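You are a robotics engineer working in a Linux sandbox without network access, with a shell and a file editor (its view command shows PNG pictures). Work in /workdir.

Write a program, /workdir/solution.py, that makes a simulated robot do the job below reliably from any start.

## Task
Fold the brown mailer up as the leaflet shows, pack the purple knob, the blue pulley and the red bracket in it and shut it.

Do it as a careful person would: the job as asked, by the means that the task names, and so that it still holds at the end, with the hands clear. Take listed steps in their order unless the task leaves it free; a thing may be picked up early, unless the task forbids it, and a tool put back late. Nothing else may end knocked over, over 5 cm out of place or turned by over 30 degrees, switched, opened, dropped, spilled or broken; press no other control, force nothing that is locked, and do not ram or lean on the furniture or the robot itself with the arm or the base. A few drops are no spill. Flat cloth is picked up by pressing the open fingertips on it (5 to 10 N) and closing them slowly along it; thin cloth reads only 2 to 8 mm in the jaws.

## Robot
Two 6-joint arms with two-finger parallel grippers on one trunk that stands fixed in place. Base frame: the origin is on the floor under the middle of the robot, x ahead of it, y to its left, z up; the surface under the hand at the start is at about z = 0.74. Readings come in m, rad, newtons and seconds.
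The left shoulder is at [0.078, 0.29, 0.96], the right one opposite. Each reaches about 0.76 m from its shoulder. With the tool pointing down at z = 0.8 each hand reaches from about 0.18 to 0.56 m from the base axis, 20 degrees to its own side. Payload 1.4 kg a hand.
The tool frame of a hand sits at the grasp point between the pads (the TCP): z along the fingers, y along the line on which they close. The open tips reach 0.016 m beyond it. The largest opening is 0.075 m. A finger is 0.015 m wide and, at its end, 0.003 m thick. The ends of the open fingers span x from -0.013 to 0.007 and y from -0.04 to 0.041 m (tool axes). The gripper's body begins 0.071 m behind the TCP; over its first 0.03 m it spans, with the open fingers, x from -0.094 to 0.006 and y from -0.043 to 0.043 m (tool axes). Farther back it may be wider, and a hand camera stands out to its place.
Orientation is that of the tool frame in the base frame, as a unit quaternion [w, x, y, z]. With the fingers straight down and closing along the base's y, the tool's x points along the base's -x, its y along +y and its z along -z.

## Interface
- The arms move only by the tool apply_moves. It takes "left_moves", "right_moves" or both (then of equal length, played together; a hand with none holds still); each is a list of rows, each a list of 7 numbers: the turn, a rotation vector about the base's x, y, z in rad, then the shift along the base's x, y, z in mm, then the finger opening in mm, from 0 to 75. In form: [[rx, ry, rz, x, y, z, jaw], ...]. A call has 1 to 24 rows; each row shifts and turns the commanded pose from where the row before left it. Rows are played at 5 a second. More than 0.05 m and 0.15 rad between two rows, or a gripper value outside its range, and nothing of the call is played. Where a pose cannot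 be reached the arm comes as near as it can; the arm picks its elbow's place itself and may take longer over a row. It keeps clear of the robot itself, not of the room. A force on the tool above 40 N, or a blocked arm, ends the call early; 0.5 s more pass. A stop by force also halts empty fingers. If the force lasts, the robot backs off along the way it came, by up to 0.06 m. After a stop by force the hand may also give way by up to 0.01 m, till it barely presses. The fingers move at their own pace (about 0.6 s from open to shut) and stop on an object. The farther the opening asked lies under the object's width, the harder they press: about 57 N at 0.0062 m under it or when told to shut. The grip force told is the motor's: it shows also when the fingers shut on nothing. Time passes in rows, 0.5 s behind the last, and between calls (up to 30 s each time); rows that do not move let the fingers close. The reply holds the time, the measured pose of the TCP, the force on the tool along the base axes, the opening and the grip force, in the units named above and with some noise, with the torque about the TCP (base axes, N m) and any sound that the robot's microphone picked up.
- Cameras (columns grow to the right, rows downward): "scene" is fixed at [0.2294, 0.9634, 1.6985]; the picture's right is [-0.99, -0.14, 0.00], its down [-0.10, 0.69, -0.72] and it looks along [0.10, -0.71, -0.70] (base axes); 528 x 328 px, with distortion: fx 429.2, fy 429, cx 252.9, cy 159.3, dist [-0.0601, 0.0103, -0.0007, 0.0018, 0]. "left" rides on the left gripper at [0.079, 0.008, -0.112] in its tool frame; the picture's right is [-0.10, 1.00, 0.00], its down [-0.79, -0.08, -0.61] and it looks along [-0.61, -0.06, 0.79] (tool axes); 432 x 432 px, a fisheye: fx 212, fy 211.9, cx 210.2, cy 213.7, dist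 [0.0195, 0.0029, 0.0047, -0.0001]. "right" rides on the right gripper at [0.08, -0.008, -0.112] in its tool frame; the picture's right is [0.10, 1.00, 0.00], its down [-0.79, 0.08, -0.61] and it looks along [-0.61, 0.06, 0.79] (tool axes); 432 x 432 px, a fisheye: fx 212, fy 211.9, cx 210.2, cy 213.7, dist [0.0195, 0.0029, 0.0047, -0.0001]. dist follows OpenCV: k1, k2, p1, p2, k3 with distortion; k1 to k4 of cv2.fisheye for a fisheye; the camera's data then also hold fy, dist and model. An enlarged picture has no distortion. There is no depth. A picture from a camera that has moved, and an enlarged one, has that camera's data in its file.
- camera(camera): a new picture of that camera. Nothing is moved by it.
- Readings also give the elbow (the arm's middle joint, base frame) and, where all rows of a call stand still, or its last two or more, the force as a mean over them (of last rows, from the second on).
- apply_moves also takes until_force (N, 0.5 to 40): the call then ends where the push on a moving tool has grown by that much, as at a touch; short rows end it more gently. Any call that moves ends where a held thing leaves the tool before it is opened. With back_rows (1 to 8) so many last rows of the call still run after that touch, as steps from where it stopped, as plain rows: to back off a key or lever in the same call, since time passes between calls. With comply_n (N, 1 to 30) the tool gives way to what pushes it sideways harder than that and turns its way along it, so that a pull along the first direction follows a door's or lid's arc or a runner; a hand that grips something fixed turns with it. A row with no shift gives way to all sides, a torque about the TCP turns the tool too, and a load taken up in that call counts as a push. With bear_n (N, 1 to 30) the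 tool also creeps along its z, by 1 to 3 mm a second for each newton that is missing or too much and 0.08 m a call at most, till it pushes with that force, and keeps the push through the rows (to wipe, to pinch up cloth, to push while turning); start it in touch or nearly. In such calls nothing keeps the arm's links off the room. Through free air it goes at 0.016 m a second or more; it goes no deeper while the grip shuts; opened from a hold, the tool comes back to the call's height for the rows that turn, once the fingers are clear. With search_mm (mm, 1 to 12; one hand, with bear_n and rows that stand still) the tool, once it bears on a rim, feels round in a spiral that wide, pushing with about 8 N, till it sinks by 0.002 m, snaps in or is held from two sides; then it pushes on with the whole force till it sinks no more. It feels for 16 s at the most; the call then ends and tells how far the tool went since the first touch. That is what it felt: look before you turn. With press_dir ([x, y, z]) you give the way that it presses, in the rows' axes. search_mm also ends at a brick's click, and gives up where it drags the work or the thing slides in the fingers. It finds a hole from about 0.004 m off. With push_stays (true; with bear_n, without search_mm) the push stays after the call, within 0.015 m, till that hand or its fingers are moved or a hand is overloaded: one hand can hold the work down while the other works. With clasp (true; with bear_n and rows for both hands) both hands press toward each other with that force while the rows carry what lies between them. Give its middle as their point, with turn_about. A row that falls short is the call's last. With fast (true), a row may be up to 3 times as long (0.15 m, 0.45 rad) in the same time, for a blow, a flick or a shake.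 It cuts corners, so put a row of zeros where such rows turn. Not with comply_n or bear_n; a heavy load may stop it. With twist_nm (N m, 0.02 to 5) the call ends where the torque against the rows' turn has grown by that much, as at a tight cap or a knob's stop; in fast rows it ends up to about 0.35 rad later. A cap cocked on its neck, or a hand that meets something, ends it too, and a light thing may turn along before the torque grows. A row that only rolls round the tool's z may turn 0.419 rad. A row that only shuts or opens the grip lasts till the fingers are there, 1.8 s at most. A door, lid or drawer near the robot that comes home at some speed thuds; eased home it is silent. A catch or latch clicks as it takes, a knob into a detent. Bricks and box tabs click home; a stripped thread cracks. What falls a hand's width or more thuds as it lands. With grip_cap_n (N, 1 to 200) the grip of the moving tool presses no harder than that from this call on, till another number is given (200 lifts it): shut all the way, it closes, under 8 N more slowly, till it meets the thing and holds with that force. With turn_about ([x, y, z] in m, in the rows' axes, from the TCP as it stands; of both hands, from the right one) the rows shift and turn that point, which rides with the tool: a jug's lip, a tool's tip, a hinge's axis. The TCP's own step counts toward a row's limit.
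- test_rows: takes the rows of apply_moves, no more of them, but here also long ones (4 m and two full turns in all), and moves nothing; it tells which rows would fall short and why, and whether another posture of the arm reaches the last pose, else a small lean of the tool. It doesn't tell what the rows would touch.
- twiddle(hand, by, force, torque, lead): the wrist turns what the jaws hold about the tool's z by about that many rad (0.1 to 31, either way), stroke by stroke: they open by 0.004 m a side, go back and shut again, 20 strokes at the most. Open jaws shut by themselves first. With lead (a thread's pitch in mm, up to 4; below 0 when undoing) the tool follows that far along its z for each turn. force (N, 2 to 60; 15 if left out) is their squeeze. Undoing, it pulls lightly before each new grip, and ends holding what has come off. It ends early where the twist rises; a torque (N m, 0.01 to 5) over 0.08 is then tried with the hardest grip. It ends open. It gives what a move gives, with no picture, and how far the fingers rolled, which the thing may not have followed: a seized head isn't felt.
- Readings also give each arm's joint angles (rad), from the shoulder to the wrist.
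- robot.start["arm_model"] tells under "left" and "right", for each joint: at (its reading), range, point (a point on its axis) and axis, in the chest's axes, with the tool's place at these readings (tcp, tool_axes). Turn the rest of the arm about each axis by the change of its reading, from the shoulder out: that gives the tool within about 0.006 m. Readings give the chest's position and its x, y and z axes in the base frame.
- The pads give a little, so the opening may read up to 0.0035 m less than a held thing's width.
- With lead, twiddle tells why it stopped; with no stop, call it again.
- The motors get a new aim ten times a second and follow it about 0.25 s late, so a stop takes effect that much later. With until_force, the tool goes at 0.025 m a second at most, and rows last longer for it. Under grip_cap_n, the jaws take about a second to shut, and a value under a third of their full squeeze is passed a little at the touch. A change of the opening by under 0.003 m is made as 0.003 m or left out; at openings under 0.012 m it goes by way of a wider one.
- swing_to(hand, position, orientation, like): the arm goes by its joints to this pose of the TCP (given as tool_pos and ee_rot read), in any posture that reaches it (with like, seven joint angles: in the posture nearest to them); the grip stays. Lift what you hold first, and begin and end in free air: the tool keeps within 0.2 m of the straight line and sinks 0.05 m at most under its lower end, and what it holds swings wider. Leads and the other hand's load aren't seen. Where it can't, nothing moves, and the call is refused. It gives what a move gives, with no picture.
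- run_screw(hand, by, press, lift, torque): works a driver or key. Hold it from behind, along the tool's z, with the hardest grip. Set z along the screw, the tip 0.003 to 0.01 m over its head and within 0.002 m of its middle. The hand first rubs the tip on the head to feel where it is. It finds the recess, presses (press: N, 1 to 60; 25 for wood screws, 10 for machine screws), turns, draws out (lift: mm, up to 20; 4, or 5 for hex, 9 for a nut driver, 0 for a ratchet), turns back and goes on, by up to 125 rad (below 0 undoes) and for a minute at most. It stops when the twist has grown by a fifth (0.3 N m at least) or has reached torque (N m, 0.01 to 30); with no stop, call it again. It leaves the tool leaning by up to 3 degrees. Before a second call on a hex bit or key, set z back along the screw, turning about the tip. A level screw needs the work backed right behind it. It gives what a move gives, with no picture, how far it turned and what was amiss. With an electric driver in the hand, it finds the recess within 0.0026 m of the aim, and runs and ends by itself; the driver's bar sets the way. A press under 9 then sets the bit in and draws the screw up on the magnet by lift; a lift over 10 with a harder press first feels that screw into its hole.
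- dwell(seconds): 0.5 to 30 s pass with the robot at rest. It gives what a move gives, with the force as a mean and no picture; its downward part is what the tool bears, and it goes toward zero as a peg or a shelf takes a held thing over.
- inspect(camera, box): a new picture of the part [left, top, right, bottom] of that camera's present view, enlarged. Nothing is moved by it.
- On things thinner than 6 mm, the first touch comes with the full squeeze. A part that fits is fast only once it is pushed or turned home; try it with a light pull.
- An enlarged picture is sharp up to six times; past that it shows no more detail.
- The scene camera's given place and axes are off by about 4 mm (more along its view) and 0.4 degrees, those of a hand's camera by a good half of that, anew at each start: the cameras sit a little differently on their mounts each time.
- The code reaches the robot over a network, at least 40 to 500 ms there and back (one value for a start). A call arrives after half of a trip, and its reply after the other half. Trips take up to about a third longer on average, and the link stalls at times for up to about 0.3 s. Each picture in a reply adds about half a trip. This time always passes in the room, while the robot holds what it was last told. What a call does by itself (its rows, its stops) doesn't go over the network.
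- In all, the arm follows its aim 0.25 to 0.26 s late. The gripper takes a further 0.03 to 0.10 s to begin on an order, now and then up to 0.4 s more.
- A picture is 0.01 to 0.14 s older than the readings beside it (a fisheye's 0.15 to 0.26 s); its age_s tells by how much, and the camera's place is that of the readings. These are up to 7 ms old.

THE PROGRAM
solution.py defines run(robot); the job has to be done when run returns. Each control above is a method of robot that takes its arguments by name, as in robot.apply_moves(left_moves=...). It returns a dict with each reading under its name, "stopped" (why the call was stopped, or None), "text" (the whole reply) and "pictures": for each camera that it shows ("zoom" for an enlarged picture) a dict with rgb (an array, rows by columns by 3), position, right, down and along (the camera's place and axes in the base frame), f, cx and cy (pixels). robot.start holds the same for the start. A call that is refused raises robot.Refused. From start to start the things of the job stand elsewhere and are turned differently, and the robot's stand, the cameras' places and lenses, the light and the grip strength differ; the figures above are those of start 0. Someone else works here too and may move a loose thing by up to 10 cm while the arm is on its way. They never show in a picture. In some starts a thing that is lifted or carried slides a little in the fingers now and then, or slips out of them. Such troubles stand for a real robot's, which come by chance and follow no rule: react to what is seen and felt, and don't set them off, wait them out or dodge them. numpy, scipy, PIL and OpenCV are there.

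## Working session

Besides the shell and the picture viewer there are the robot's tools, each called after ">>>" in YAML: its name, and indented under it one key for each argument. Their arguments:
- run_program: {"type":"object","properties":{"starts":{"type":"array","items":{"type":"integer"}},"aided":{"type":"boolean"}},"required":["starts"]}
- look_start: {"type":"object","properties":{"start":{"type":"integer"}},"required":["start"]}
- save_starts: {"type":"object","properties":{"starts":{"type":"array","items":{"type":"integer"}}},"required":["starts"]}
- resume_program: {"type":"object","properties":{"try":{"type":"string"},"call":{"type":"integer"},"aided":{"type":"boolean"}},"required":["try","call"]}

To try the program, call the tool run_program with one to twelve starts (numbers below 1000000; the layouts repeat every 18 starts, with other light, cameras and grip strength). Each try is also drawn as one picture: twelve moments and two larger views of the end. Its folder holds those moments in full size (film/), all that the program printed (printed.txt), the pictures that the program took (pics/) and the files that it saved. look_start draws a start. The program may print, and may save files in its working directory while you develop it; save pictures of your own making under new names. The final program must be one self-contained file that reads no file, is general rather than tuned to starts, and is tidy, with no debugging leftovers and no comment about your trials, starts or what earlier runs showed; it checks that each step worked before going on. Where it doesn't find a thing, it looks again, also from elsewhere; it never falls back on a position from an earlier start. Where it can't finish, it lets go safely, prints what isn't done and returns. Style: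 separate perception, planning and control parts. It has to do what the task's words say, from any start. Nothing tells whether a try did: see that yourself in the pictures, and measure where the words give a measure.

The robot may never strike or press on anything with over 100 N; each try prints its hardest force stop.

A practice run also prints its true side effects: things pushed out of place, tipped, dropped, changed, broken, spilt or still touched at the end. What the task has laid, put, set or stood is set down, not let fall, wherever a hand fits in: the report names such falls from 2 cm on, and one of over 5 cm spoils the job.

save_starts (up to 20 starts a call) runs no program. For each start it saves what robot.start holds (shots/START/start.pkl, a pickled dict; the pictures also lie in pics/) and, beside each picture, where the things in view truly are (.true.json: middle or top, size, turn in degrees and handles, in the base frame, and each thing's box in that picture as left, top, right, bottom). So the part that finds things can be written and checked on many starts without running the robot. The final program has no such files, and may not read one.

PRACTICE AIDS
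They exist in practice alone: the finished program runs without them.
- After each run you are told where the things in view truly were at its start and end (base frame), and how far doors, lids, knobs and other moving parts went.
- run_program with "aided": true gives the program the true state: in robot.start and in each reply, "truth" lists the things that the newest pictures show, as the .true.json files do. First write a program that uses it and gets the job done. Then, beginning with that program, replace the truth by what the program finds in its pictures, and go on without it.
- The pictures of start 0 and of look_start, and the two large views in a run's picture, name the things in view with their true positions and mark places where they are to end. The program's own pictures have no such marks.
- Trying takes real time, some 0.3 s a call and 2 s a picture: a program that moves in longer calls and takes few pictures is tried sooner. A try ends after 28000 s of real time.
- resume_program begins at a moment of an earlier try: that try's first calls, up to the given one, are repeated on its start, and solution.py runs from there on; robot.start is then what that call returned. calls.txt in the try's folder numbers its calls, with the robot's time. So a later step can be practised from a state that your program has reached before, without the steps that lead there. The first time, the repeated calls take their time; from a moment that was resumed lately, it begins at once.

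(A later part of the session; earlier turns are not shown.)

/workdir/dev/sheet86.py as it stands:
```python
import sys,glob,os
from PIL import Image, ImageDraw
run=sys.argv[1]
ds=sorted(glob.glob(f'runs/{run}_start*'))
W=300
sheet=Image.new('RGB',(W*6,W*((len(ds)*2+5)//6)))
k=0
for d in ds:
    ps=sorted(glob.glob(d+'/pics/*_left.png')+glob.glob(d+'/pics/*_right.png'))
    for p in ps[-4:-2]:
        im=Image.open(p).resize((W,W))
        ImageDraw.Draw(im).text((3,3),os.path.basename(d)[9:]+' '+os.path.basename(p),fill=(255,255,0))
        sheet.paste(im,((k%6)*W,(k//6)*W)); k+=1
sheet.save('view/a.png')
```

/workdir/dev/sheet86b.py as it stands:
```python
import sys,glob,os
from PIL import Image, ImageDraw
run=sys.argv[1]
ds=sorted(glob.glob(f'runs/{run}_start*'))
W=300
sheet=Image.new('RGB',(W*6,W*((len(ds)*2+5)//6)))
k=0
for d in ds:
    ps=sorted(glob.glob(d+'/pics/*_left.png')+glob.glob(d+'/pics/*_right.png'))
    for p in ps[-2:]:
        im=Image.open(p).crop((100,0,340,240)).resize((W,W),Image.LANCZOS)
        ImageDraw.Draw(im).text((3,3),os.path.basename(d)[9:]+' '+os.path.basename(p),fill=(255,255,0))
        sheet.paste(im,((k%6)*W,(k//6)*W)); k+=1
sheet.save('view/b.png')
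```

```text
truly, at the end (base frame, m): brown mailer right wall top middle [0.36, -0.146, 0.8], turned to 80.5 degrees (shut 90.0, open 0.0); brown mailer left wall top middle [0.378, 0.044, 0.8], turned to 89.4 degrees (shut 90.0, open 0.0); brown mailer right lid wing middle [0.361, -0.137, 0.776], turned to 91.3 degrees (shut 90.0, open 0.0); brown mailer left lid wing middle [0.377, 0.033, 0.776], turned to 96.1 degrees (shut 90.0, open 0.0); brown mailer right outer wall middle [0.36, -0.149, 0.771], turned to 89.6 degrees (shut 90.0, open 0.0); brown mailer right inner wall middle [0.36, -0.142, 0.772], turned to 98.7 degrees (shut 90.0, open 0.0); brown mailer left outer wall middle [0.378, 0.047, 0.771], turned to 89.5 degrees (shut 90.0, open 0.0); brown mailer left inner wall middle [0.377, 0.04, 0.771], turned to 89.8 degrees (shut 90.0, open 0.0); brown mailer lid middle [0.369, -0.051, 0.797], turned to 91.1 degrees (shut 90.0, open 0.0); brown mailer front wall middle [0.307, -0.045, 0.77], turned to 89.3 degrees (shut 90.0, open 0.0); brown mailer tuck flap middle [0.31, -0.045, 0.769], turned to 88.5 degrees (shut 90.0, open 0.0); brown mailer back wall middle [0.43, -0.057, 0.771], turned to 91.1 degrees (shut 90.0, open 0.0); crank middle [0.406, -0.41, 0.766], turned 90.0 degrees; spool pinion middle [0.476, -0.396, 0.774], turned -90.0 degrees; red hex driver middle [0.535, 0.334, 0.818], turned -90.0 degrees; crank gear middle [0.476, -0.466, 0.783], turned -90.0 degrees
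truly, parts that move: brown mailer left front ear turns from 90 (shut) to 0 (open) degrees: -0 at the start, -0 to 167.8 on the way, 89.6 at the end; brown mailer right inner wall turns from 90 (shut) to 0 (open) degrees: 0 at the start, 0 to 110.5 on the way, 98.7 at the end; brown mailer right wall top turns from 90 (shut) to 0 (open) degrees: 0 at the start, 0 to 98.3 on the way, 80.5 at the end; brown mailer right outer wall turns from 90 (shut) to 0 (open) degrees: 0 at the start, 0 to 90.4 on the way, 89.6 at the end; brown mailer right front ear turns from 90 (shut) to 0 (open) degrees: -0 at the start, -1.2 to 168 on the way, 89.5 at the end; brown mailer left outer wall turns from 90 (shut) to 0 (open) degrees: 0 at the start, 0 to 90.4 on the way, 89.5 at the end; brown mailer left wall top turns from 90 (shut) to 0 (open) degrees: 0 at the start, 0 to 98.8 on the way, 89.4 at the end; brown mailer left inner wall turns from 90 (shut) to 0 (open) degrees: 0 at the start, 0 to 110.5 on the way, 89.8 at the end

start 839229: the program ran to its end; ended at 755 s after 506 calls; force stops 0; side effects: none; picture: runs/087_start839229/film.png
truly, at the start (base frame, m): brown mailer middle [0.252, 0.252, 0.741], turned -72.0 degrees; purple knob middle [0.203, 0.532, 0.75], turned 65.0 degrees; brown mailer inside top [0.256, 0.253, 0.743], turned -72.0 degrees; blue pulley middle [0.42, 0.09, 0.75], turned 65.0 degrees; red bracket middle [0.35, -0.079, 0.75], turned 15.0 degrees; brown mailer left back ear middle [0.3, 0.396, 0.741], turned to 0.0 degrees (shut 90.0, open 0.0); brown mailer left outer wall middle [0.213, 0.373, 0.741], turned to 0.0 degrees (shut 90.0, open 0.0); brown mailer left wall top middle [0.203, 0.404, 0.741],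 turned to 0.0 degrees (shut 90.0, open 0.0); brown mailer right inner wall middle [0.31, 0.069, 0.741], turned to 0.0 degrees (shut 90.0, open 0.0); brown mailer left inner wall middle [0.194, 0.435, 0.741], turned to 0.0 degrees (shut 90.0, open 0.0); brown mailer right wall top middle [0.301, 0.1, 0.741], turned to 0.0 degrees (shut 90.0, open 0.0); brown mailer back wall middle [0.338, 0.279, 0.741], turned to -0.0 degrees (shut 90.0, open 0.0); brown mailer left lid wing middle [0.391, 0.41, 0.741], turned to 0.0 degrees (shut 90.0, open 0.0); brown mailer right front ear middle [0.204, 0.108, 0.741], turned to -0.0 degrees (shut 90.0, open 0.0); brown mailer right outer wall middle [0.291, 0.13, 0.741], turned to 0.0 degrees (shut 90.0, open 0.0); brown mailer left front ear middle [0.13, 0.341, 0.741], turned to -0.0 degrees (shut 90.0, open 0.0)
truly, at the end (base frame, m): brown mailer left wall top middle [0.366, 0.157, 0.8], turned to 80.5 degrees (shut 90.0, open 0.0); brown mailer right wall top middle [0.381, -0.033, 0.8], turned to 82.2 degrees (shut 90.0, open 0.0); brown mailer left lid wing middle [0.366, 0.147, 0.776], turned to 92.3 degrees (shut 90.0, open 0.0); brown mailer left inner wall middle [0.366, 0.153, 0.772], turned to 98.7 degrees (shut 90.0, open 0.0); brown mailer left outer wall middle [0.365, 0.16, 0.771], turned to 89.6 degrees (shut 90.0, open 0.0); brown mailer right lid wing middle [0.38, -0.023, 0.776], turned to 95.6 degrees (shut 90.0, open 0.0); brown mailer right outer wall middle [0.381, -0.037, 0.771], turned to 89.6 degrees (shut 90.0, open 0.0); brown mailer right inner wall middle [0.381, -0.029, 0.772], turned to 97.1 degrees (shut 90.0, open 0.0); brown mailer lid middle [0.374, 0.062, 0.797], turned to 91.0 degrees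 (shut 90.0, open 0.0); brown mailer front wall middle [0.312, 0.057, 0.77], turned to 89.2 degrees (shut 90.0, open 0.0); brown mailer back wall middle [0.434, 0.067, 0.771], turned to 91.2 degrees (shut 90.0, open 0.0); crank middle [0.506, -0.003, 0.766], turned 135.0 degrees; bearing plate middle [0.523, -0.141, 0.744], turned -45.0 degrees; spacer tube middle [0.57, -0.066, 0.763], turned -45.0 degrees; spool pinion middle [0.546, 0.057, 0.774], turned -45.0 degrees; crank gear middle [0.595, 0.007, 0.783], turned -45.0 degrees
truly, parts that move: brown mailer left back ear turns from 90 (shut) to 0 (open) degrees: 0 at the start, -35.3 to 171 on the way, 89.6 at the end; brown mailer left outer wall turns from 90 (shut) to 0 (open) degrees: 0 at the start, 0 to 90.5 on the way, 89.6 at the end; brown mailer left wall top turns from 90 (shut) to 0 (open) degrees: 0 at the start, 0 to 98.8 on the way, 80.5 at the end; brown mailer right inner wall turns from 90 (shut) to 0 (open) degrees: 0 at the start, 0 to 110.5 on the way, 97.1 at the end; brown mailer left inner wall turns from 90 (shut) to 0 (open) degrees: 0 at the start, 0 to 110.4 on the way, 98.7 at the end; brown mailer right wall top turns from 90 (shut) to 0 (open) degrees: 0 at the start, 0 to 98.6 on the way, 82.2 at the end; brown mailer back wall turns from 90 (shut) to 0 (open) degrees: -0 at the start, -0 to 149.8 on the way, 91.2 at the end; brown mailer left lid wing turns from 90 (shut) to 0 (open) degrees: 0 at the start, 0 to 156.5 on the way, 92.3 at the end

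start 146236: the program ran to its end; ended at 689 s after 464 calls; force stops 0; side effects: none; picture: runs/087_start146236/film.png
truly, at the start (base frame, m): brown mailer middle [0.32, -0.01, 0.741], turned -71.0 degrees; purple knob middle [0.521, 0.238, 0.75], turned -118.0 degrees; brown mailer inside top [0.324, -0.009, 0.743], turned -71.0 degrees; blue pulley middle [0.534, -0.234, 0.75], turned 15.0 degrees; red bracket middle [0.287, -0.295, 0.75], turned 56.0 degrees; brown mailer right inner wall middle [0.383, -0.191, 0.741], turned to 0.0 degrees (shut 90.0, open 0.0); spool pinion middle [0.426, -0.346, 0.774], turned -90.0 degrees; brown mailer right wall top middle [0.373, -0.161, 0.741], turned to 0.0 degrees (shut 90.0, open 0.0); crank middle [0.356, -0.36, 0.766], turned 90.0 degrees; brown mailer right outer wall middle [0.362, -0.13, 0.741], turned to 0.0 degrees (shut 90.0, open 0.0); brown mailer right front ear middle [0.276, -0.155, 0.741], turned to -0.0 degrees (shut 90.0, open 0.0); crank gear middle [0.426, -0.416, 0.783], turned -90.0 degrees; brown mailer left outer wall middle [0.278, 0.11, 0.741], turned to 0.0 degrees (shut 90.0, open 0.0); brown mailer right back ear middle [0.445, -0.096, 0.741], turned to 0.0 degrees (shut 90.0, open 0.0); brown mailer left wall top middle [0.267, 0.141, 0.741], turned to 0.0 degrees (shut 90.0, open 0.0); brown mailer left front ear middle [0.195, 0.076, 0.741], turned to -0.0 degrees (shut 90.0, open 0.0)
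truly, at the end (base frame, m): brown mailer left wall top middle [0.373, 0.063, 0.8], turned to 80.6 degrees (shut 90.0, open 0.0); brown mailer right wall top middle [0.384, -0.128, 0.8], turned to 81.4 degrees (shut 90.0, open 0.0); brown mailer left lid wing middle [0.373, 0.053, 0.776], turned to 93.6 degrees (shut 90.0, open 0.0); brown mailer left inner wall middle [0.373, 0.059, 0.772], turned to 98.6 degrees (shut 90.0, open 0.0); brown mailer left outer wall middle [0.373, 0.066, 0.771], turned to 89.6 degrees (shut 90.0, open 0.0); brown mailer right lid wing middle [0.383, -0.119, 0.776], turned to 91.0 degrees (shut 90.0, open 0.0); brown mailer right outer wall middle [0.384, -0.131, 0.771], turned to 89.6 degrees (shut 90.0, open 0.0); brown mailer right inner wall middle [0.384, -0.124, 0.772], turned to 97.8 degrees (shut 90.0, open 0.0); brown mailer lid middle [0.379, -0.032, 0.797], turned to 91.0 degrees (shut 90.0, open 0.0); brown mailer front wall middle [0.317, -0.036, 0.77], turned to 89.2 degrees (shut 90.0, open 0.0); brown mailer tuck flap middle [0.32, -0.036, 0.769], turned to 88.6 degrees (shut 90.0, open 0.0); brown mailer back wall middle [0.439, -0.029, 0.771], turned to 91.2 degrees (shut 90.0, open 0.0); spool pinion middle [0.426, -0.346, 0.774], turned -90.0 degrees; crank middle [0.356, -0.36, 0.766], turned 90.0 degrees; crank gear middle [0.426, -0.416, 0.783], turned -90.0 degrees; gear holder middle [0.393, -0.421, 0.747], turned -90.0 degrees
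truly, parts that move: brown mailer right inner wall turns from 90 (shut) to 0 (open) degrees: 0 at the start, -0.2 to 111.2 on the way, 97.8 at the end; brown mailer right wall top turns from 90 (shut) to 0 (open) degrees: 0 at the start, -0.3 to 98.1 on the way, 81.4 at the end; brown mailer right outer wall turns from 90 (shut) to 0 (open) degrees: 0 at the start, 0 to 90.4 on the way, 89.6 at the end; brown mailer right front ear turns from 90 (shut) to 0 (open) degrees: -0 at the start, -0 to 171.5 on the way, 89.6 at the end; brown mailer left outer wall turns from 90 (shut) to 0 (open) degrees: 0 at the start, 0 to 90.5 on the way, 89.6 at the end; brown mailer right back ear turns from 90 (shut) to 0 (open) degrees: 0 at the start, -33.4 to 153 on the way, 89.6 at the end; brown mailer left wall top turns from 90 (shut) to 0 (open) degrees: 0 at the start, 0 to 98.9 on the way, 80.6 at the end; brown mailer left front ear turns from 90 (shut) to 0 (open) degrees: -0 at the start, -0.3 to 163.3 on the way, 89.5 at the end

start 430818: the program ran to its end; ended at 759 s after 484 calls; force stops 0; side effects: none; picture: runs/087_start430818/film.png
truly, at the start (base frame, m): brown mailer middle [0.303, 0.069, 0.741], turned -89.0 degrees; purple knob middle [0.469, 0.276, 0.75], turned -79.0 degrees; brown mailer inside top [0.307, 0.069, 0.743], turned -89.0 degrees; blue pulley middle [0.396, -0.212, 0.75], turned -71.0 degrees; red bracket middle [0.497, -0.188, 0.75], turned -152.0 degrees; brown mailer left back ear middle [0.391, 0.192, 0.741], turned to 0.0 degrees (shut 90.0, open 0.0); brown mailer left outer wall middle [0.302, 0.196, 0.741], turned to 0.0 degrees (shut 90.0, open 0.0); brown mailer left wall top middle [0.301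, 0.229, 0.741], turned to 0.0 degrees (shut 90.0, open 0.0); brown mailer back wall middle [0.393, 0.07, 0.741], turned to -0.0 degrees (shut 90.0, open 0.0); bearing plate middle [0.32, -0.42, 0.744], turned -90.0 degrees; brown mailer left inner wall middle [0.301, 0.261, 0.741], turned to 0.0 degrees (shut 90.0, open 0.0); brown mailer left lid wing middle [0.483, 0.179, 0.741], turned to 0.0 degrees (shut 90.0, open 0.0); spacer tube middle [0.406, -0.452, 0.763], turned -90.0 degrees; spacer tube middle [0.406, -0.4, 0.763], turned -90.0 degrees; brown mailer lid middle [0.482, 0.071, 0.741], turned to -0.0 degrees (shut 90.0, open 0.0); brown mailer left front ear middle [0.212, 0.19, 0.741], turned to -0.0 degrees (shut 90.0, open 0.0)
truly, at the end (base frame, m): brown mailer left wall top middle [0.362, 0.131, 0.8], turned to 80.6 degrees (shut 90.0, open 0.0); brown mailer right wall top middle [0.375, -0.059, 0.8], turned to 82.1 degrees (shut 90.0, open 0.0); brown mailer left lid wing middle [0.363, 0.122, 0.776], turned to 92.6 degrees (shut 90.0, open 0.0); brown mailer left inner wall middle [0.362, 0.128, 0.772], turned to 98.6 degrees (shut 90.0, open 0.0); brown mailer left outer wall middle [0.362, 0.135, 0.771], turned to 89.6 degrees (shut 90.0, open 0.0); brown mailer right lid wing middle [0.374, -0.048, 0.776], turned to 95.4 degrees (shut 90.0, open 0.0); brown mailer right outer wall middle [0.375, -0.062, 0.771], turned to 89.6 degrees (shut 90.0, open 0.0); brown mailer right inner wall middle [0.374, -0.055, 0.772], turned to 97.1 degrees (shut 90.0, open 0.0); brown mailer lid middle [0.369, 0.036, 0.797], turned to 91.2 degrees (shut 90.0, open 0.0); brown mailer front wall middle [0.307, 0.032, 0.77], turned to 89.4 degrees (shut 90.0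, open 0.0); brown mailer back wall middle [0.429, 0.04, 0.771], turned to 91.1 degrees (shut 90.0, open 0.0); crank middle [0.406, -0.31, 0.766], turned 90.0 degrees; spool pinion middle [0.476, -0.296, 0.774], turned -90.0 degrees; crank gear middle [0.476, -0.366, 0.783], turned -90.0 degrees; red hex driver middle [0.535, 0.434, 0.818], turned -90.0 degrees; spacer tube middle [0.406, -0.4, 0.763], turned -90.0 degrees
truly, parts that move: brown mailer left back ear turns from 90 (shut) to 0 (open) degrees: 0 at the start, -46.8 to 166.1 on the way, 89.6 at the end; brown mailer left outer wall turns from 90 (shut) to 0 (open) degrees: 0 at the start, 0 to 90.5 on the way, 89.6 at the end; brown mailer left wall top turns from 90 (shut) to 0 (open) degrees: 0 at the start, 0 to 98.8 on the way, 80.6 at the end; brown mailer back wall turns from 90 (shut) to 0 (open) degrees: -0 at the start, -0 to 152.7 on the way, 91.1 at the end; brown mailer left inner wall turns from 90 (shut) to 0 (open) degrees: 0 at the start, 0 to 112.1 on the way, 98.6 at the end; brown mailer left lid wing turns from 90 (shut) to 0 (open) degrees: 0 at the start, 0 to 156.7 on the way, 92.6 at the end; brown mailer lid turns from 90 (shut) to 0 (open) degrees: -0 at the start, -6.3 to 91.2 on the way, 91.2 at the end; brown mailer left front ear turns from 90 (shut) to 0 (open) degrees: -0 at the start, -0.1 to 166.1 on the way, 89.5 at the end

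start 19835: the program ran to its end; ended at 795 s after 485 calls; force stops 0; side effects: none; picture: runs/087_start19835/film.png
truly, at the start (base frame, m): brown mailer middle [0.374, -0.089, 0.741], turned -88.0 degrees; purple knob middle [0.559, 0.2, 0.75], turned -150.0 degrees; brown mailer inside top [0.378, -0.089, 0.743], turned -88.0 degrees; blue pulley middle [0.263, -0.311, 0.75], turned 73.0 degrees; red bracket middle [0.521, -0.28, 0.75], turned 109.0 degrees; brown mailer left wall top middle [0.369, 0.07, 0.741], turned to 0.0 degrees (shut 90.0, open 0.0); brown mailer left inner wall middle [0.368, 0.102, 0.741], turned to 0.0 degrees (shut 90.0, open 0.0); brown mailer left outer wall middle [0.37, 0.038, 0.741], turned to 0.0 degrees (shut 90.0, open 0.0); brown mailer left front ear middle [0.281, 0.03, 0.741], turned to -0.0 degrees (shut 90.0, open 0.0); brown mailer left back ear middle [0.459, 0.035, 0.741], turned to 0.0 degrees (shut 90.0, open 0.0); brown mailer right front ear middle [0.288, -0.214, 0.741], turned to -0.0 degrees (shut 90.0, open 0.0); brown mailer right outer wall middle [0.377, -0.217, 0.741], turned to 0.0 degrees (shut 90.0, open 0.0); brown mailer right wall top middle [0.378, -0.249, 0.741], turned to 0.0 degrees (shut 90.0, open 0.0); brown mailer front wall middle [0.283, -0.092, 0.741], turned to 0.0 degrees (shut 90.0, open 0.0); brown mailer right inner wall middle [0.379, -0.281, 0.741], turned to 0.0 degrees (shut 90.0, open 0.0); brown mailer back wall middle [0.464, -0.087, 0.741], turned to -0.0 degrees (shut 90.0, open 0.0)
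truly, at the end (base frame, m): brown mailer right wall top middle [0.355, -0.139, 0.8], turned to 80.5 degrees (shut 90.0, open 0.0); brown mailer left wall top middle [0.373, 0.051, 0.8], turned to 81.2 degrees (shut 90.0, open 0.0); brown mailer right lid wing middle [0.356, -0.129, 0.776], turned to 92.7 degrees (shut 90.0, open 0.0); brown mailer right inner wall middle [0.356, -0.135, 0.772], turned to 98.7 degrees (shut 90.0, open 0.0); brown mailer right outer wall middle [0.355, -0.142, 0.771], turned to 89.6 degrees (shut 90.0, open 0.0); brown mailer left lid wing middle [0.372, 0.041, 0.776], turned to 95.1 degrees (shut 90.0, open 0.0); brown mailer left inner wall middle [0.372, 0.047, 0.772], turned to 98.0 degrees (shut 90.0, open 0.0); brown mailer left outer wall middle [0.373, 0.054, 0.771], turned to 89.6 degrees (shut 90.0, open 0.0); brown mailer lid middle [0.364, -0.044, 0.797], turned to 91.1 degrees (shut 90.0, open 0.0); brown mailer front wall middle [0.302, -0.038, 0.77], turned to 89.3 degrees (shut 90.0, open 0.0); brown mailer back wall middle [0.425, -0.049, 0.771], turned to 91.1 degrees (shut 90.0, open 0.0); crank middle [0.406, -0.41, 0.766], turned 90.0 degrees; red hex driver middle [0.535, 0.334, 0.818], turned -90.0 degrees; spool pinion middle [0.476, -0.396, 0.774], turned -90.0 degrees; crank gear middle [0.476, -0.466, 0.783], turned -90.0 degrees; spacer tube middle [0.406, -0.5, 0.763], turned -90.0 degrees
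truly, parts that move: brown mailer left wall top turns from 90 (shut) to 0 (open) degrees: 0 at the start, 0 to 98.8 on the way, 81.2 at the end; brown mailer left inner wall turns from 90 (shut) to 0 (open) degrees: 0 at the start, 0 to 111.7 on the way, 98 at the end; brown mailer left outer wall turns from 90 (shut) to 0 (open) degrees: 0 at the start, 0 to 90.5 on the way, 89.6 at the end; brown mailer left front ear turns from 90 (shut) to 0 (open) degrees: -0 at the start, -0 to 168.2 on the way, 89.7 at the end; brown mailer left back ear turns from 90 (shut) to 0 (open) degrees: 0 at the start, -50.3 to 157.5 on the way, 89.6 at the end; brown mailer right front ear turns from 90 (shut) to 0 (open) degrees: -0 at the start, -0.8 to 163.7 on the way, 89.6 at the end; brown mailer right outer wall turns from 90 (shut) to 0 (open) degrees: 0 at the start, 0 to 90.5 on the way, 89.6 at the end; brown mailer right wall top turns from 90 (shut) to 0 (open) degrees: 0 at the start, 0 to 98.4 on the way, 80.5 at the end

start 327495: the program ran to its end; ended at 688 s after 472 calls; force stops 0; side effects: none; picture: runs/087_start327495/film.png
truly, at the start (base frame, m): brown mailer middle [0.389, 0.052, 0.741], turned -107.0 degrees; purple knob middle [0.637, 0.262, 0.75], turned 110.0 degrees; brown mailer inside top [0.393, 0.051, 0.743], turned -107.0 degrees; blue pulley middle [0.462, -0.197, 0.75], turned -128.0 degrees; red bracket middle [0.375, -0.237, 0.75], turned -28.0 degrees; brown mailer right inner wall middle [0.334, -0.132, 0.741], turned to 0.0 degrees (shut 90.0, open 0.0); brown mailer front wall middle [0.303, 0.078, 0.741], turned to 0.0 degrees (shut 90.0, open 0.0); brown mailer right wall top middle [0.344, -0.101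, 0.741], turned to 0.0 degrees (shut 90.0, open 0.0); brown mailer left front ear middle [0.339, 0.195, 0.741], turned to -0.0 degrees (shut 90.0, open 0.0); brown mailer right outer wall middle [0.353, -0.07, 0.741], turned to 0.0 degrees (shut 90.0, open 0.0); brown mailer right back ear middle [0.44, -0.091, 0.741], turned to 0.0 degrees (shut 90.0, open 0.0); brown mailer left outer wall middle [0.426, 0.174, 0.741], turned to 0.0 degrees (shut 90.0, open 0.0); brown mailer left wall top middle [0.435, 0.205, 0.741], turned to 0.0 degrees (shut 90.0, open 0.0); brown mailer right front ear middle [0.269, -0.04, 0.741], turned to -0.0 degrees (shut 90.0, open 0.0); brown mailer left inner wall middle [0.444, 0.236, 0.741], turned to 0.0 degrees (shut 90.0, open 0.0); brown mailer right lid wing middle [0.532, -0.104, 0.741], turned to 0.0 degrees (shut 90.0, open 0.0)
truly, at the end (base frame, m): brown mailer left wall top middle [0.355, 0.087, 0.8], turned to 80.4 degrees (shut 90.0, open 0.0); brown mailer right wall top middle [0.37, -0.103, 0.8], turned to 81.7 degrees (shut 90.0, open 0.0); brown mailer left lid wing middle [0.356, 0.077, 0.776], turned to 93.1 degrees (shut 90.0, open 0.0); brown mailer left inner wall middle [0.356, 0.083, 0.772], turned to 98.8 degrees (shut 90.0, open 0.0); brown mailer left outer wall middle [0.355, 0.09, 0.771], turned to 89.6 degrees (shut 90.0, open 0.0); brown mailer right lid wing middle [0.369, -0.093, 0.776], turned to 95.0 degrees (shut 90.0, open 0.0); brown mailer right outer wall middle [0.37, -0.106, 0.771], turned to 89.6 degrees (shut 90.0, open 0.0); brown mailer right inner wall middle [0.37, -0.099, 0.772], turned to 97.5 degrees (shut 90.0, open 0.0); brown mailer lid middle [0.363, -0.008, 0.797], turned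 to 91.1 degrees (shut 90.0, open 0.0); brown mailer front wall middle [0.301, -0.013, 0.77], turned to 89.2 degrees (shut 90.0, open 0.0); brown mailer tuck flap middle [0.304, -0.013, 0.769], turned to 88.5 degrees (shut 90.0, open 0.0); brown mailer back wall middle [0.423, -0.004, 0.771], turned to 91.2 degrees (shut 90.0, open 0.0); crank middle [0.456, -0.36, 0.766], turned 90.0 degrees; spool pinion middle [0.526, -0.346, 0.774], turned -90.0 degrees; crank gear middle [0.526, -0.416, 0.783], turned -90.0 degrees; spacer tube middle [0.456, -0.45, 0.763], turned -90.0 degrees
truly, parts that move: brown mailer right inner wall turns from 90 (shut) to 0 (open) degrees: 0 at the start, 0 to 111.6 on the way, 97.5 at the end; brown mailer front wall turns from 90 (shut) to 0 (open) degrees: 0 at the start, 0 to 89.8 on the way, 89.2 at the end; brown mailer right wall top turns from 90 (shut) to 0 (open) degrees: 0 at the start, -0.2 to 98.1 on the way, 81.7 at the end; brown mailer left front ear turns from 90 (shut) to 0 (open) degrees: -0 at the start, -0 to 167.5 on the way, 89.5 at the end; brown mailer right outer wall turns from 90 (shut) to 0 (open) degrees: 0 at the start, 0 to 90.4 on the way, 89.6 at the end; brown mailer right back ear turns from 90 (shut) to 0 (open) degrees: 0 at the start, -25.2 to 151.3 on the way, 89.6 at the end; brown mailer left outer wall turns from 90 (shut) to 0 (open) degrees: 0 at the start, 0 to 90.2 on the way, 89.6 at the end; brown mailer left wall top turns from 90 (shut) to 0 (open) degrees: 0 at the start, 0 to 98.4 on the way, 80.4 at the end

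start 456452: the program ran to its end; ended at 694 s after 472 calls; force stops 0; side effects: none; picture: runs/087_start456452/film.png
truly, at the start (base frame, m): brown mailer middle [0.262, -0.045, 0.741], turned -78.0 degrees; purple knob middle [0.536, 0.225, 0.75], turned -166.0 degrees; brown mailer inside top [0.266, -0.044, 0.743], turned -78.0 degrees; blue pulley middle [0.521, -0.147, 0.75], turned -118.0 degrees; red bracket middle [0.489, -0.226, 0.75], turned -36.0 degrees; brown mailer left outer wall middle [0.235, 0.08, 0.741], turned to 0.0 degrees (shut 90.0, open 0.0); brown mailer left back ear middle [0.323, 0.094, 0.741], turned to 0.0 degrees (shut 90.0, open 0.0); brown mailer left wall top middle [0.228, 0.111, 0.741], turned to 0.0 degrees (shut 90.0, open 0.0); brown mailer left inner wall middle [0.221, 0.142, 0.741], turned to 0.0 degrees (shut 90.0, open 0.0); brown mailer back wall middle [0.351, -0.025, 0.741], turned to -0.0 degrees (shut 90.0, open 0.0); brown mailer left front ear middle [0.149, 0.055, 0.741], turned to -0.0 degrees (shut 90.0, open 0.0); brown mailer right inner wall middle [0.303, -0.232, 0.741], turned to 0.0 degrees (shut 90.0, open 0.0); brown mailer right wall top middle [0.297, -0.201, 0.741], turned to 0.0 degrees (shut 90.0, open 0.0); brown mailer left lid wing middle [0.415, 0.1, 0.741], turned to 0.0 degrees (shut 90.0, open 0.0); brown mailer right outer wall middle [0.29, -0.17, 0.741], turned to 0.0 degrees (shut 90.0, open 0.0); brown mailer right back ear middle [0.376, -0.145, 0.741], turned to 0.0 degrees (shut 90.0, open 0.0)
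truly, at the end (base frame, m): brown mailer left wall top middle [0.353, 0.069, 0.8], turned to 80.6 degrees (shut 90.0, open 0.0); brown mailer right wall top middle [0.364, -0.121, 0.8], turned to 82.1 degrees (shut 90.0, open 0.0); brown mailer left lid wing middle [0.353, 0.06, 0.776], turned to 91.9 degrees (shut 90.0, open 0.0); brown mailer left inner wall middle [0.353, 0.065, 0.772], turned to 98.6 degrees (shut 90.0, open 0.0); brown mailer left outer wall middle [0.353, 0.072, 0.771], turned to 89.6 degrees (shut 90.0, open 0.0); brown mailer right lid wing middle [0.363, -0.112, 0.776], turned to 94.0 degrees (shut 90.0, open 0.0); brown mailer right outer wall middle [0.364, -0.125, 0.771], turned to 89.6 degrees (shut 90.0, open 0.0); brown mailer right inner wall middle [0.364, -0.118, 0.772], turned to 97.1 degrees (shut 90.0, open 0.0); brown mailer lid middle [0.359, -0.026, 0.797], turned to 91.0 degrees (shut 90.0, open 0.0); brown mailer front wall middle [0.297, -0.03, 0.77], turned to 89.2 degrees (shut 90.0, open 0.0); brown mailer tuck flap middle [0.3, -0.03, 0.769], turned to 88.6 degrees (shut 90.0, open 0.0); brown mailer back wall middle [0.419, -0.023, 0.771], turned to 91.2 degrees (shut 90.0, open 0.0); crank middle [0.356, -0.36, 0.766], turned 90.0 degrees; spool pinion middle [0.426, -0.346, 0.774], turned -90.0 degrees; crank gear middle [0.426, -0.416, 0.783], turned -90.0 degrees; gear holder middle [0.393, -0.421, 0.747], turned -90.0 degrees
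truly, parts that move: brown mailer left outer wall turns from 90 (shut) to 0 (open) degrees: 0 at the start, 0 to 90.3 on the way, 89.6 at the end; brown mailer left back ear turns from 90 (shut) to 0 (open) degrees: 0 at the start, -31 to 167.6 on the way, 89.6 at the end; brown mailer left wall top turns from 90 (shut) to 0 (open) degrees: 0 at the start, 0 to 98.9 on the way, 80.6 at the end; brown mailer left inner wall turns from 90 (shut) to 0 (open) degrees: 0 at the start, 0 to 111.7 on the way, 98.6 at the end; brown mailer back wall turns from 90 (shut) to 0 (open) degrees: -0 at the start, -0 to 148.8 on the way, 91.2 at the end; brown mailer left front ear turns from 90 (shut) to 0 (open) degrees: -0 at the start, -0 to 159.2 on the way, 89.5 at the end; brown mailer right inner wall turns from 90 (shut) to 0 (open) degrees: 0 at the start, -0.2 to 109.5 on the way, 97.1 at the end; brown mailer right wall top turns from 90 (shut) to 0 (open) degrees: 0 at the start, -0.4 to 98.4 on the way, 82.1 at the end
```

```bash
cd /workdir && cmp solution.py dev/validated_086.py && echo same; for d in runs/087_start*; do echo "$d: [$(cat $d/printed.txt)]"; cmp $d/solution.py solution.py; done; python3 dev/sheet86.py 087; python3 dev/sheet86b.py 087
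```

```text
same
runs/087_start146236: []
runs/087_start19835: []
runs/087_start327495: []
runs/087_start388457: []
runs/087_start397479: []
runs/087_start430818: []
runs/087_start456452: []
runs/087_start642718: []
runs/087_start762323: []
runs/087_start833756: []
runs/087_start839229: []
runs/087_start891415: []
```

View /workdir/view/a.png

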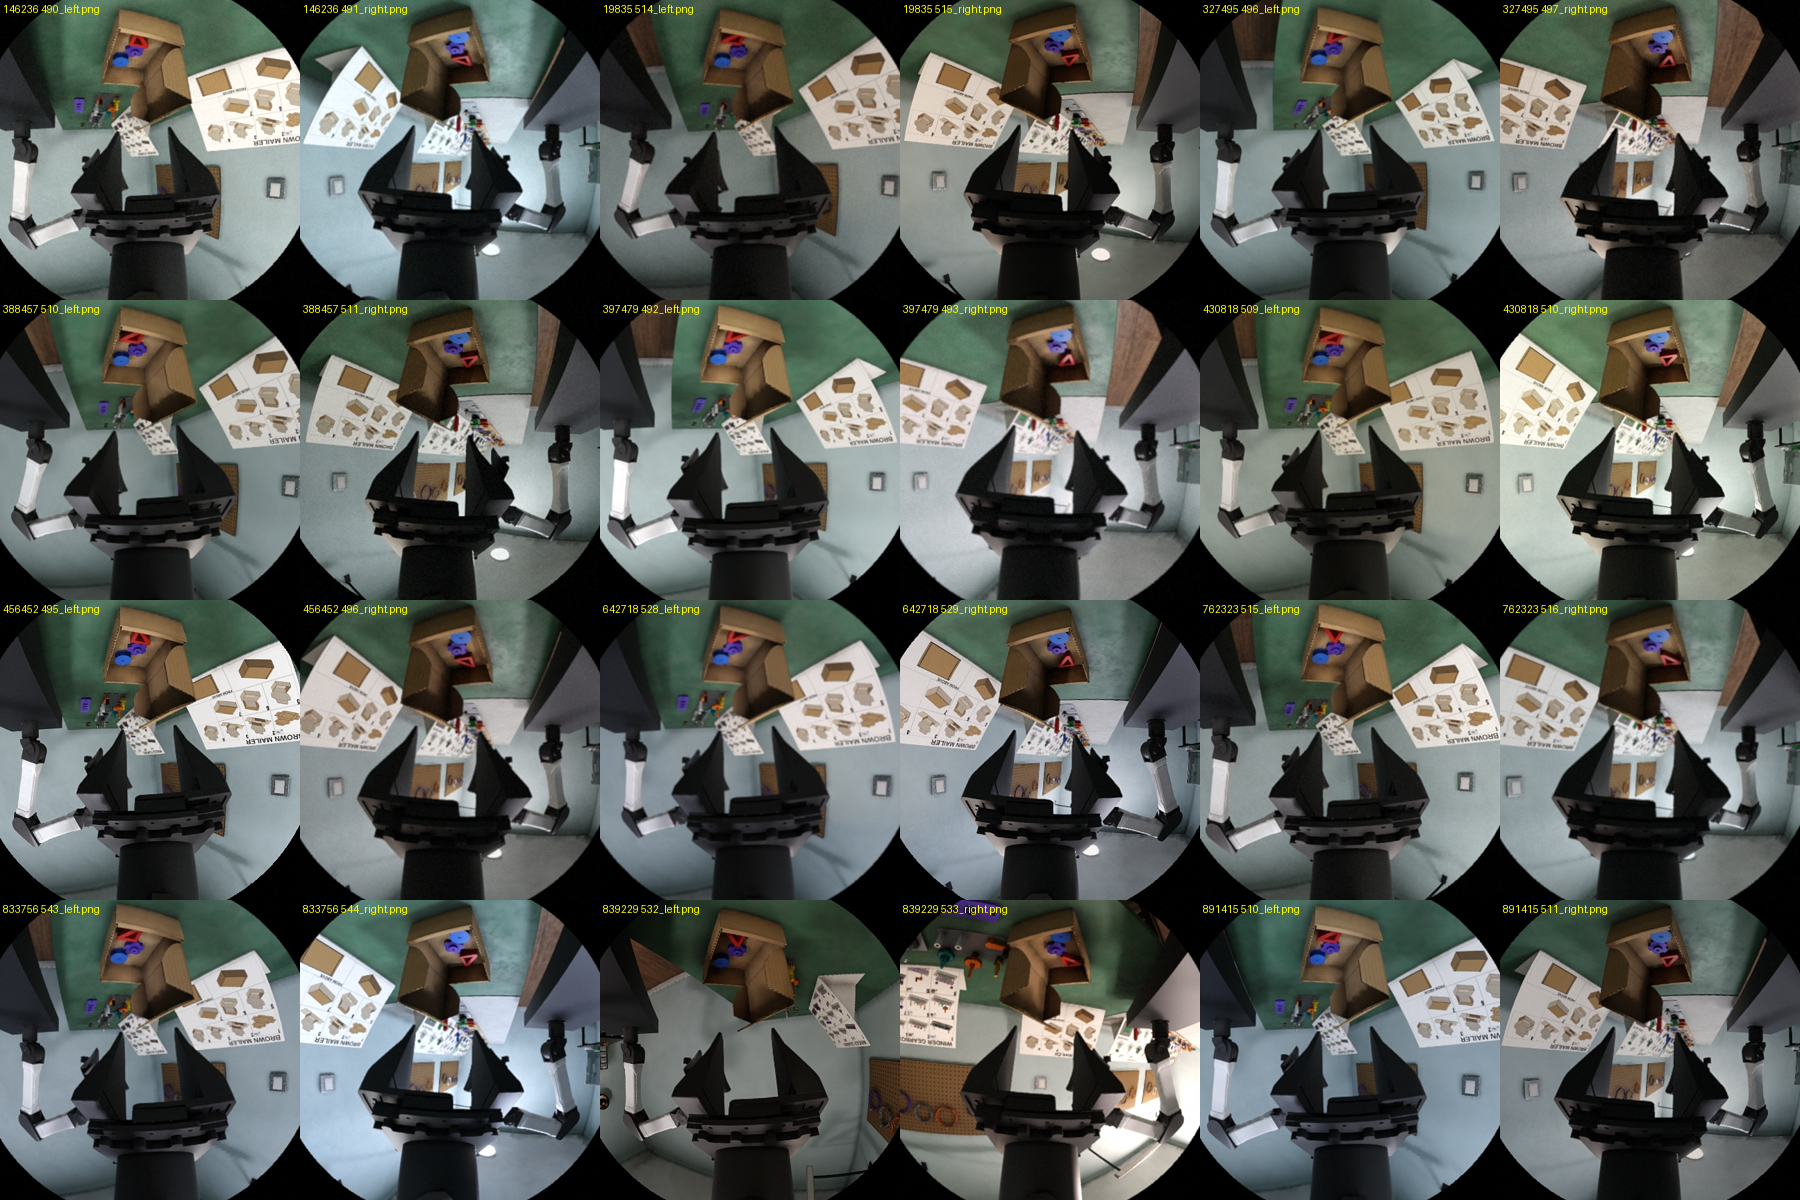

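View /workdir/view/b.png

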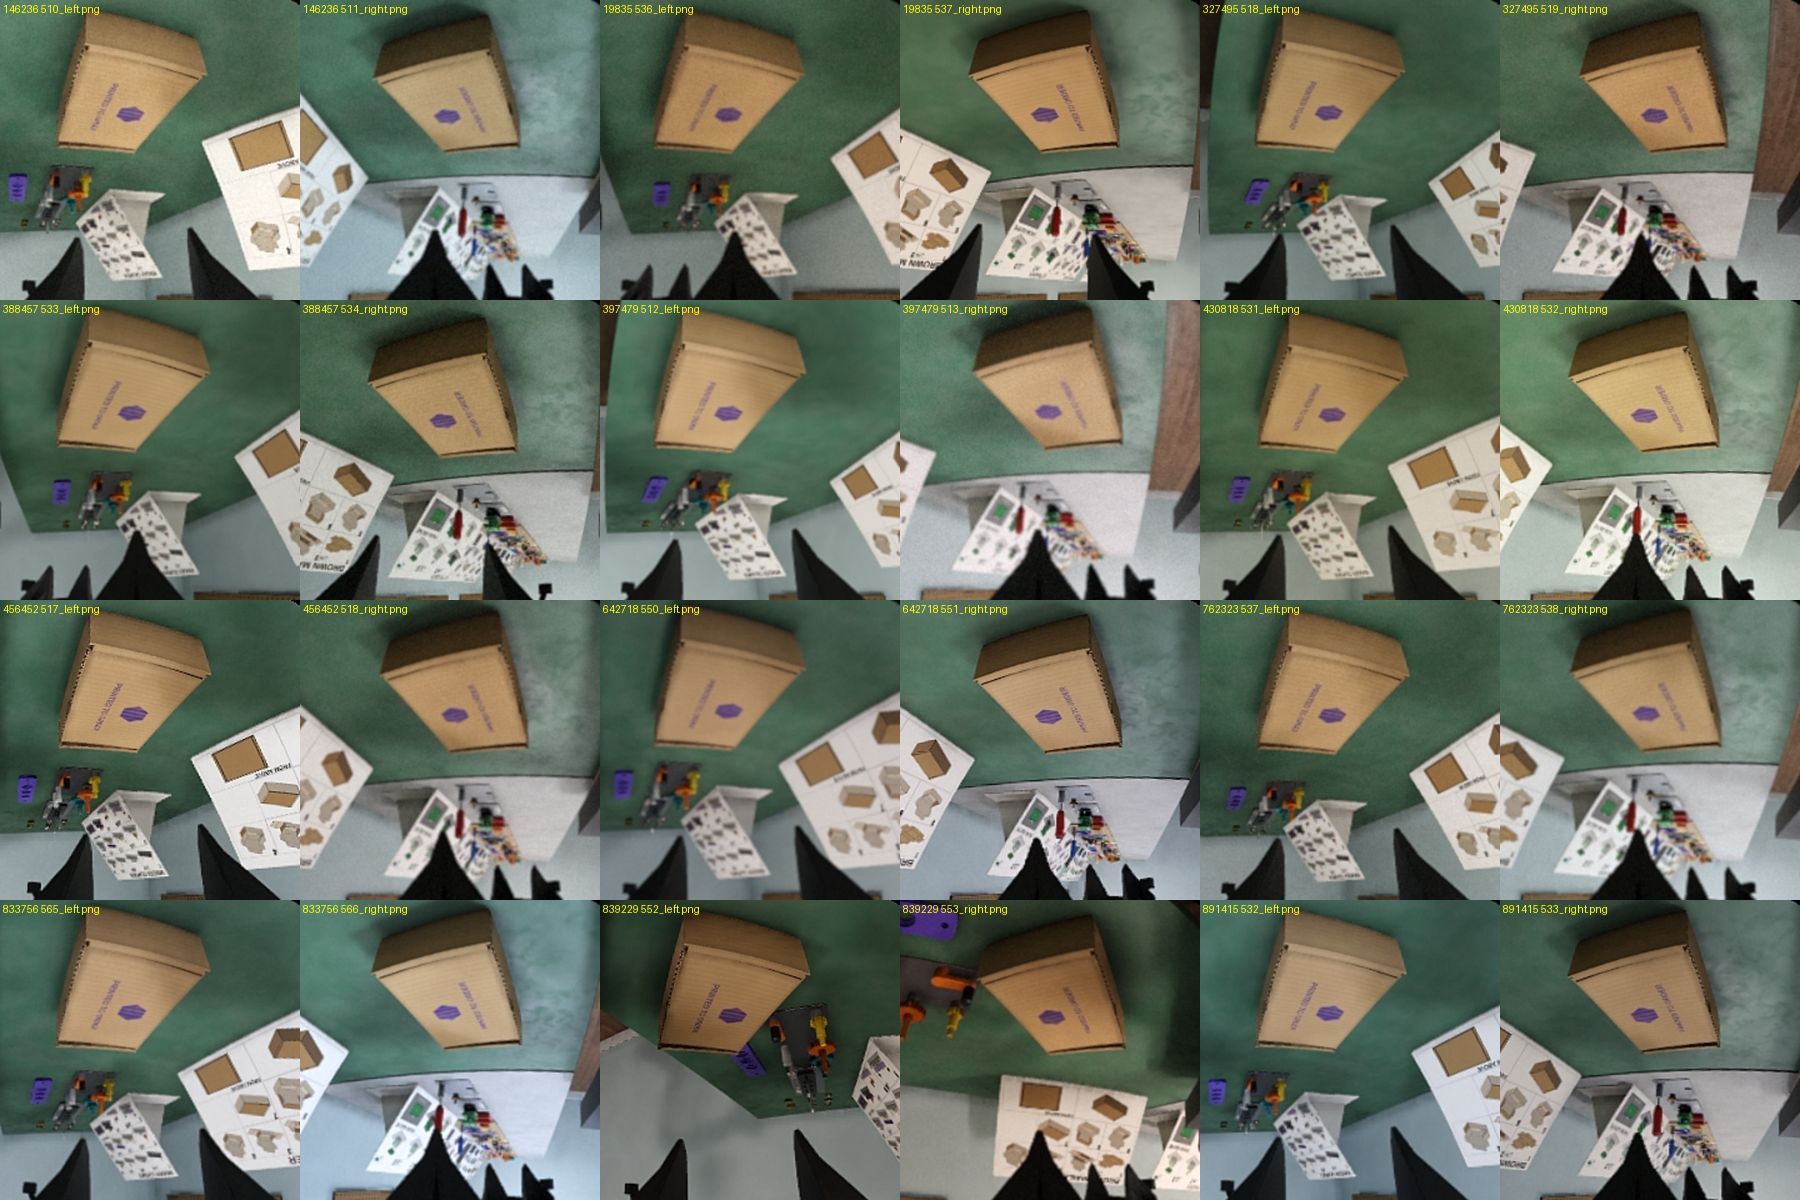

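```bash
cd /workdir && sed -n 80,120p dev/har.py; cat dev/pt.py | head -60; cat dev/ed.py; cat dev/build.py; cat dev/tags.py; cat runs/085_start918809/solution.py; df -h /workdir | tail -1
```

```text
        return ok
    def recover(self):
        note('SETBACK',repr(sys.exc_info()[1])); flush(); return recover0(self)
    P.Job.attempt,P.Job.recover=attempt,recover
    try: job.run()
    except Halt: pass
    except Exception: note('CRASH',traceback.format_exc()); print(traceback.format_exc()[-500:])
    finally: flush(); print('t',S['t'],'calls',S['calls'],'cpu',round(time.process_time()))
"""print a trace: pt.py RUN START [from_call] [to_call] [creases,comma]"""
import sys,numpy as np
sys.path.insert(0,'/workdir/dev')
import an,tru; P=an.P
SHORT={'front':'F','back':'B','lid':'L','tuck':'T','wing':'w','wing_r':'wR','outer':'o','outer_r':'oR','top':'t','top_r':'tR','inner':'i','inner_r':'iR','front_ear':'fe','front_ear_r':'feR','back_ear':'be','back_ear_r':'beR'}
def truths(d,tr=None):
    """yield (entry, merged truth, true box)"""
    merged={}
    for e in (tr or an.trace(d)):
        tb=None
        if e.get('truth'):
            fresh={t['name']:t for t in e['truth']}; merged={**merged,**fresh}
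            if e['kind']!='raw' and 'brown mailer' in merged:
                try: tb=tru.true_box(P,merged,fresh)
                except Exception as x: tb=None
        yield e,merged,tb
def show(d,a=0,b=9999,only=None):
    last={}
    for e,m,tb in truths(d):
        if not a<=e['call']<=b: continue
        if e['kind']=='note': print('   #',e['call'],e['text'][:230]); continue
        if e['kind']=='raw': continue
        bel=P.Box(*e['box']); s=f"{e['call']} {e['t']:.0f}s {'LOOK ' if e['kind']=='look' else ''}{e['tag']}"
        if tb is not None:
            s+=f" T({tb.pose[0,3]:.0f},{tb.pose[1,3]:.0f},{P.heading(tb.pose):.0f}) d[{tru.fmt(tru.diff(P,tb,bel))}]"
            for k in SHORT:
                v=tb[k]
                if (only and SHORT[k] in only) or abs(v-last.get(k,0))>2.5 or (e['kind']=='look' and abs(v-bel[k])>5):
                    s+=f" {SHORT[k]}{v:.0f}"+(f"/{bel[k]:.0f}" if abs(v-bel[k])>3 else ''); last[k]=v
        if e['kind']=='look' and e['fit']: s+=f" fit {e['fit'][0]} {e['fit'][1]:.2f}"
        if e['kind']=='move':
            for n,h in e['hands'].items():
                if n in e['moved'] or h['hold']:
                    er=P.transform(h['tool'],[0,0,16])-P.transform(h['aim'],[0,0,16]); rot=np.degrees(np.linalg.norm(P.turn_between(h['tool'],h['aim'])))
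                    s+=f" |{n[0].upper()} e{tru.fmt(bel.pose[:3,:3].T@er)} r{rot:.0f} w{h['width']:.1f}"
        print(s)
if __name__=='__main__':
    A=sys.argv; show(an.rundir(A[1],A[2]),int(A[3]) if len(A)>3 else 0,int(A[4]) if len(A)>4 else 9999,A[5].split(',') if len(A)>5 else None)
def sub(p,*pairs):
    p='/workdir/src/'+p; s=open(p).read()
    for a,b in zip(pairs[::2],pairs[1::2]):
        assert s.count(a)==1,(p,a,s.count(a)); s=s.replace(a,b)
    open(p,'w').write(s)
def between(p,a,b,new):
    p='/workdir/src/'+p; s=open(p).read(); assert s.count(a)==1,(p,a,s.count(a)); i=s.index(a); j=s.index(b,i) if b else len(s)
    open(p,'w').write(s[:i]+new+s[j:])
"""concatenate src/*.py -> prog.py"""
import glob
open('/workdir/prog.py','w').write(''.join(open(f).read() for f in sorted(glob.glob('/workdir/src/*.py'))).rstrip()+'\n')
"""lines of the trace that match a pattern, for all starts of runs: tags.py PATTERN RUN... (env K=creases, N=max lines per start)"""
import sys,glob,io,re,os,contextlib; sys.path.insert(0,'/workdir/dev')
import pt
from multiprocessing import Pool
def one(d):
    f=io.StringIO()
    with contextlib.redirect_stdout(f): pt.show(d,only=os.environ.get('K','').split(','))
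    s=int(d.split('start')[1]); L=[l for l in f.getvalue().splitlines() if re.search(sys.argv[1],l)][:int(os.environ.get('N',99))]
    return '\n'.join(f"{d.split('/')[-1][:3]}:{s}(L{s%18}) {l[:int(os.environ.get('W',170))]}" for l in L)
for o in Pool(2).map(one,[d for r in sys.argv[2:] for d in sorted(glob.glob(f'/workdir/runs/{int(r):03d}_*'))]):
    if o: print(o)
import sys; sys.path[:0]=['/workdir','/workdir/dev']
def run(robot):
    import har,sab,prog as P
    s=sab.start()
    if s==206: sab.fail_roll(P.FirstSideWall)
    if s==207: sab.fail_roll(P.SecondSideWall)
    if s%2: sab.split('lower',lambda n,b:[n-2])
    if s in (206,207): sab.split('raise_curled_flap',lambda n,b:range(1,n))
    har.go(robot)
/dev/vda        252G   13G   69G  16% /
```

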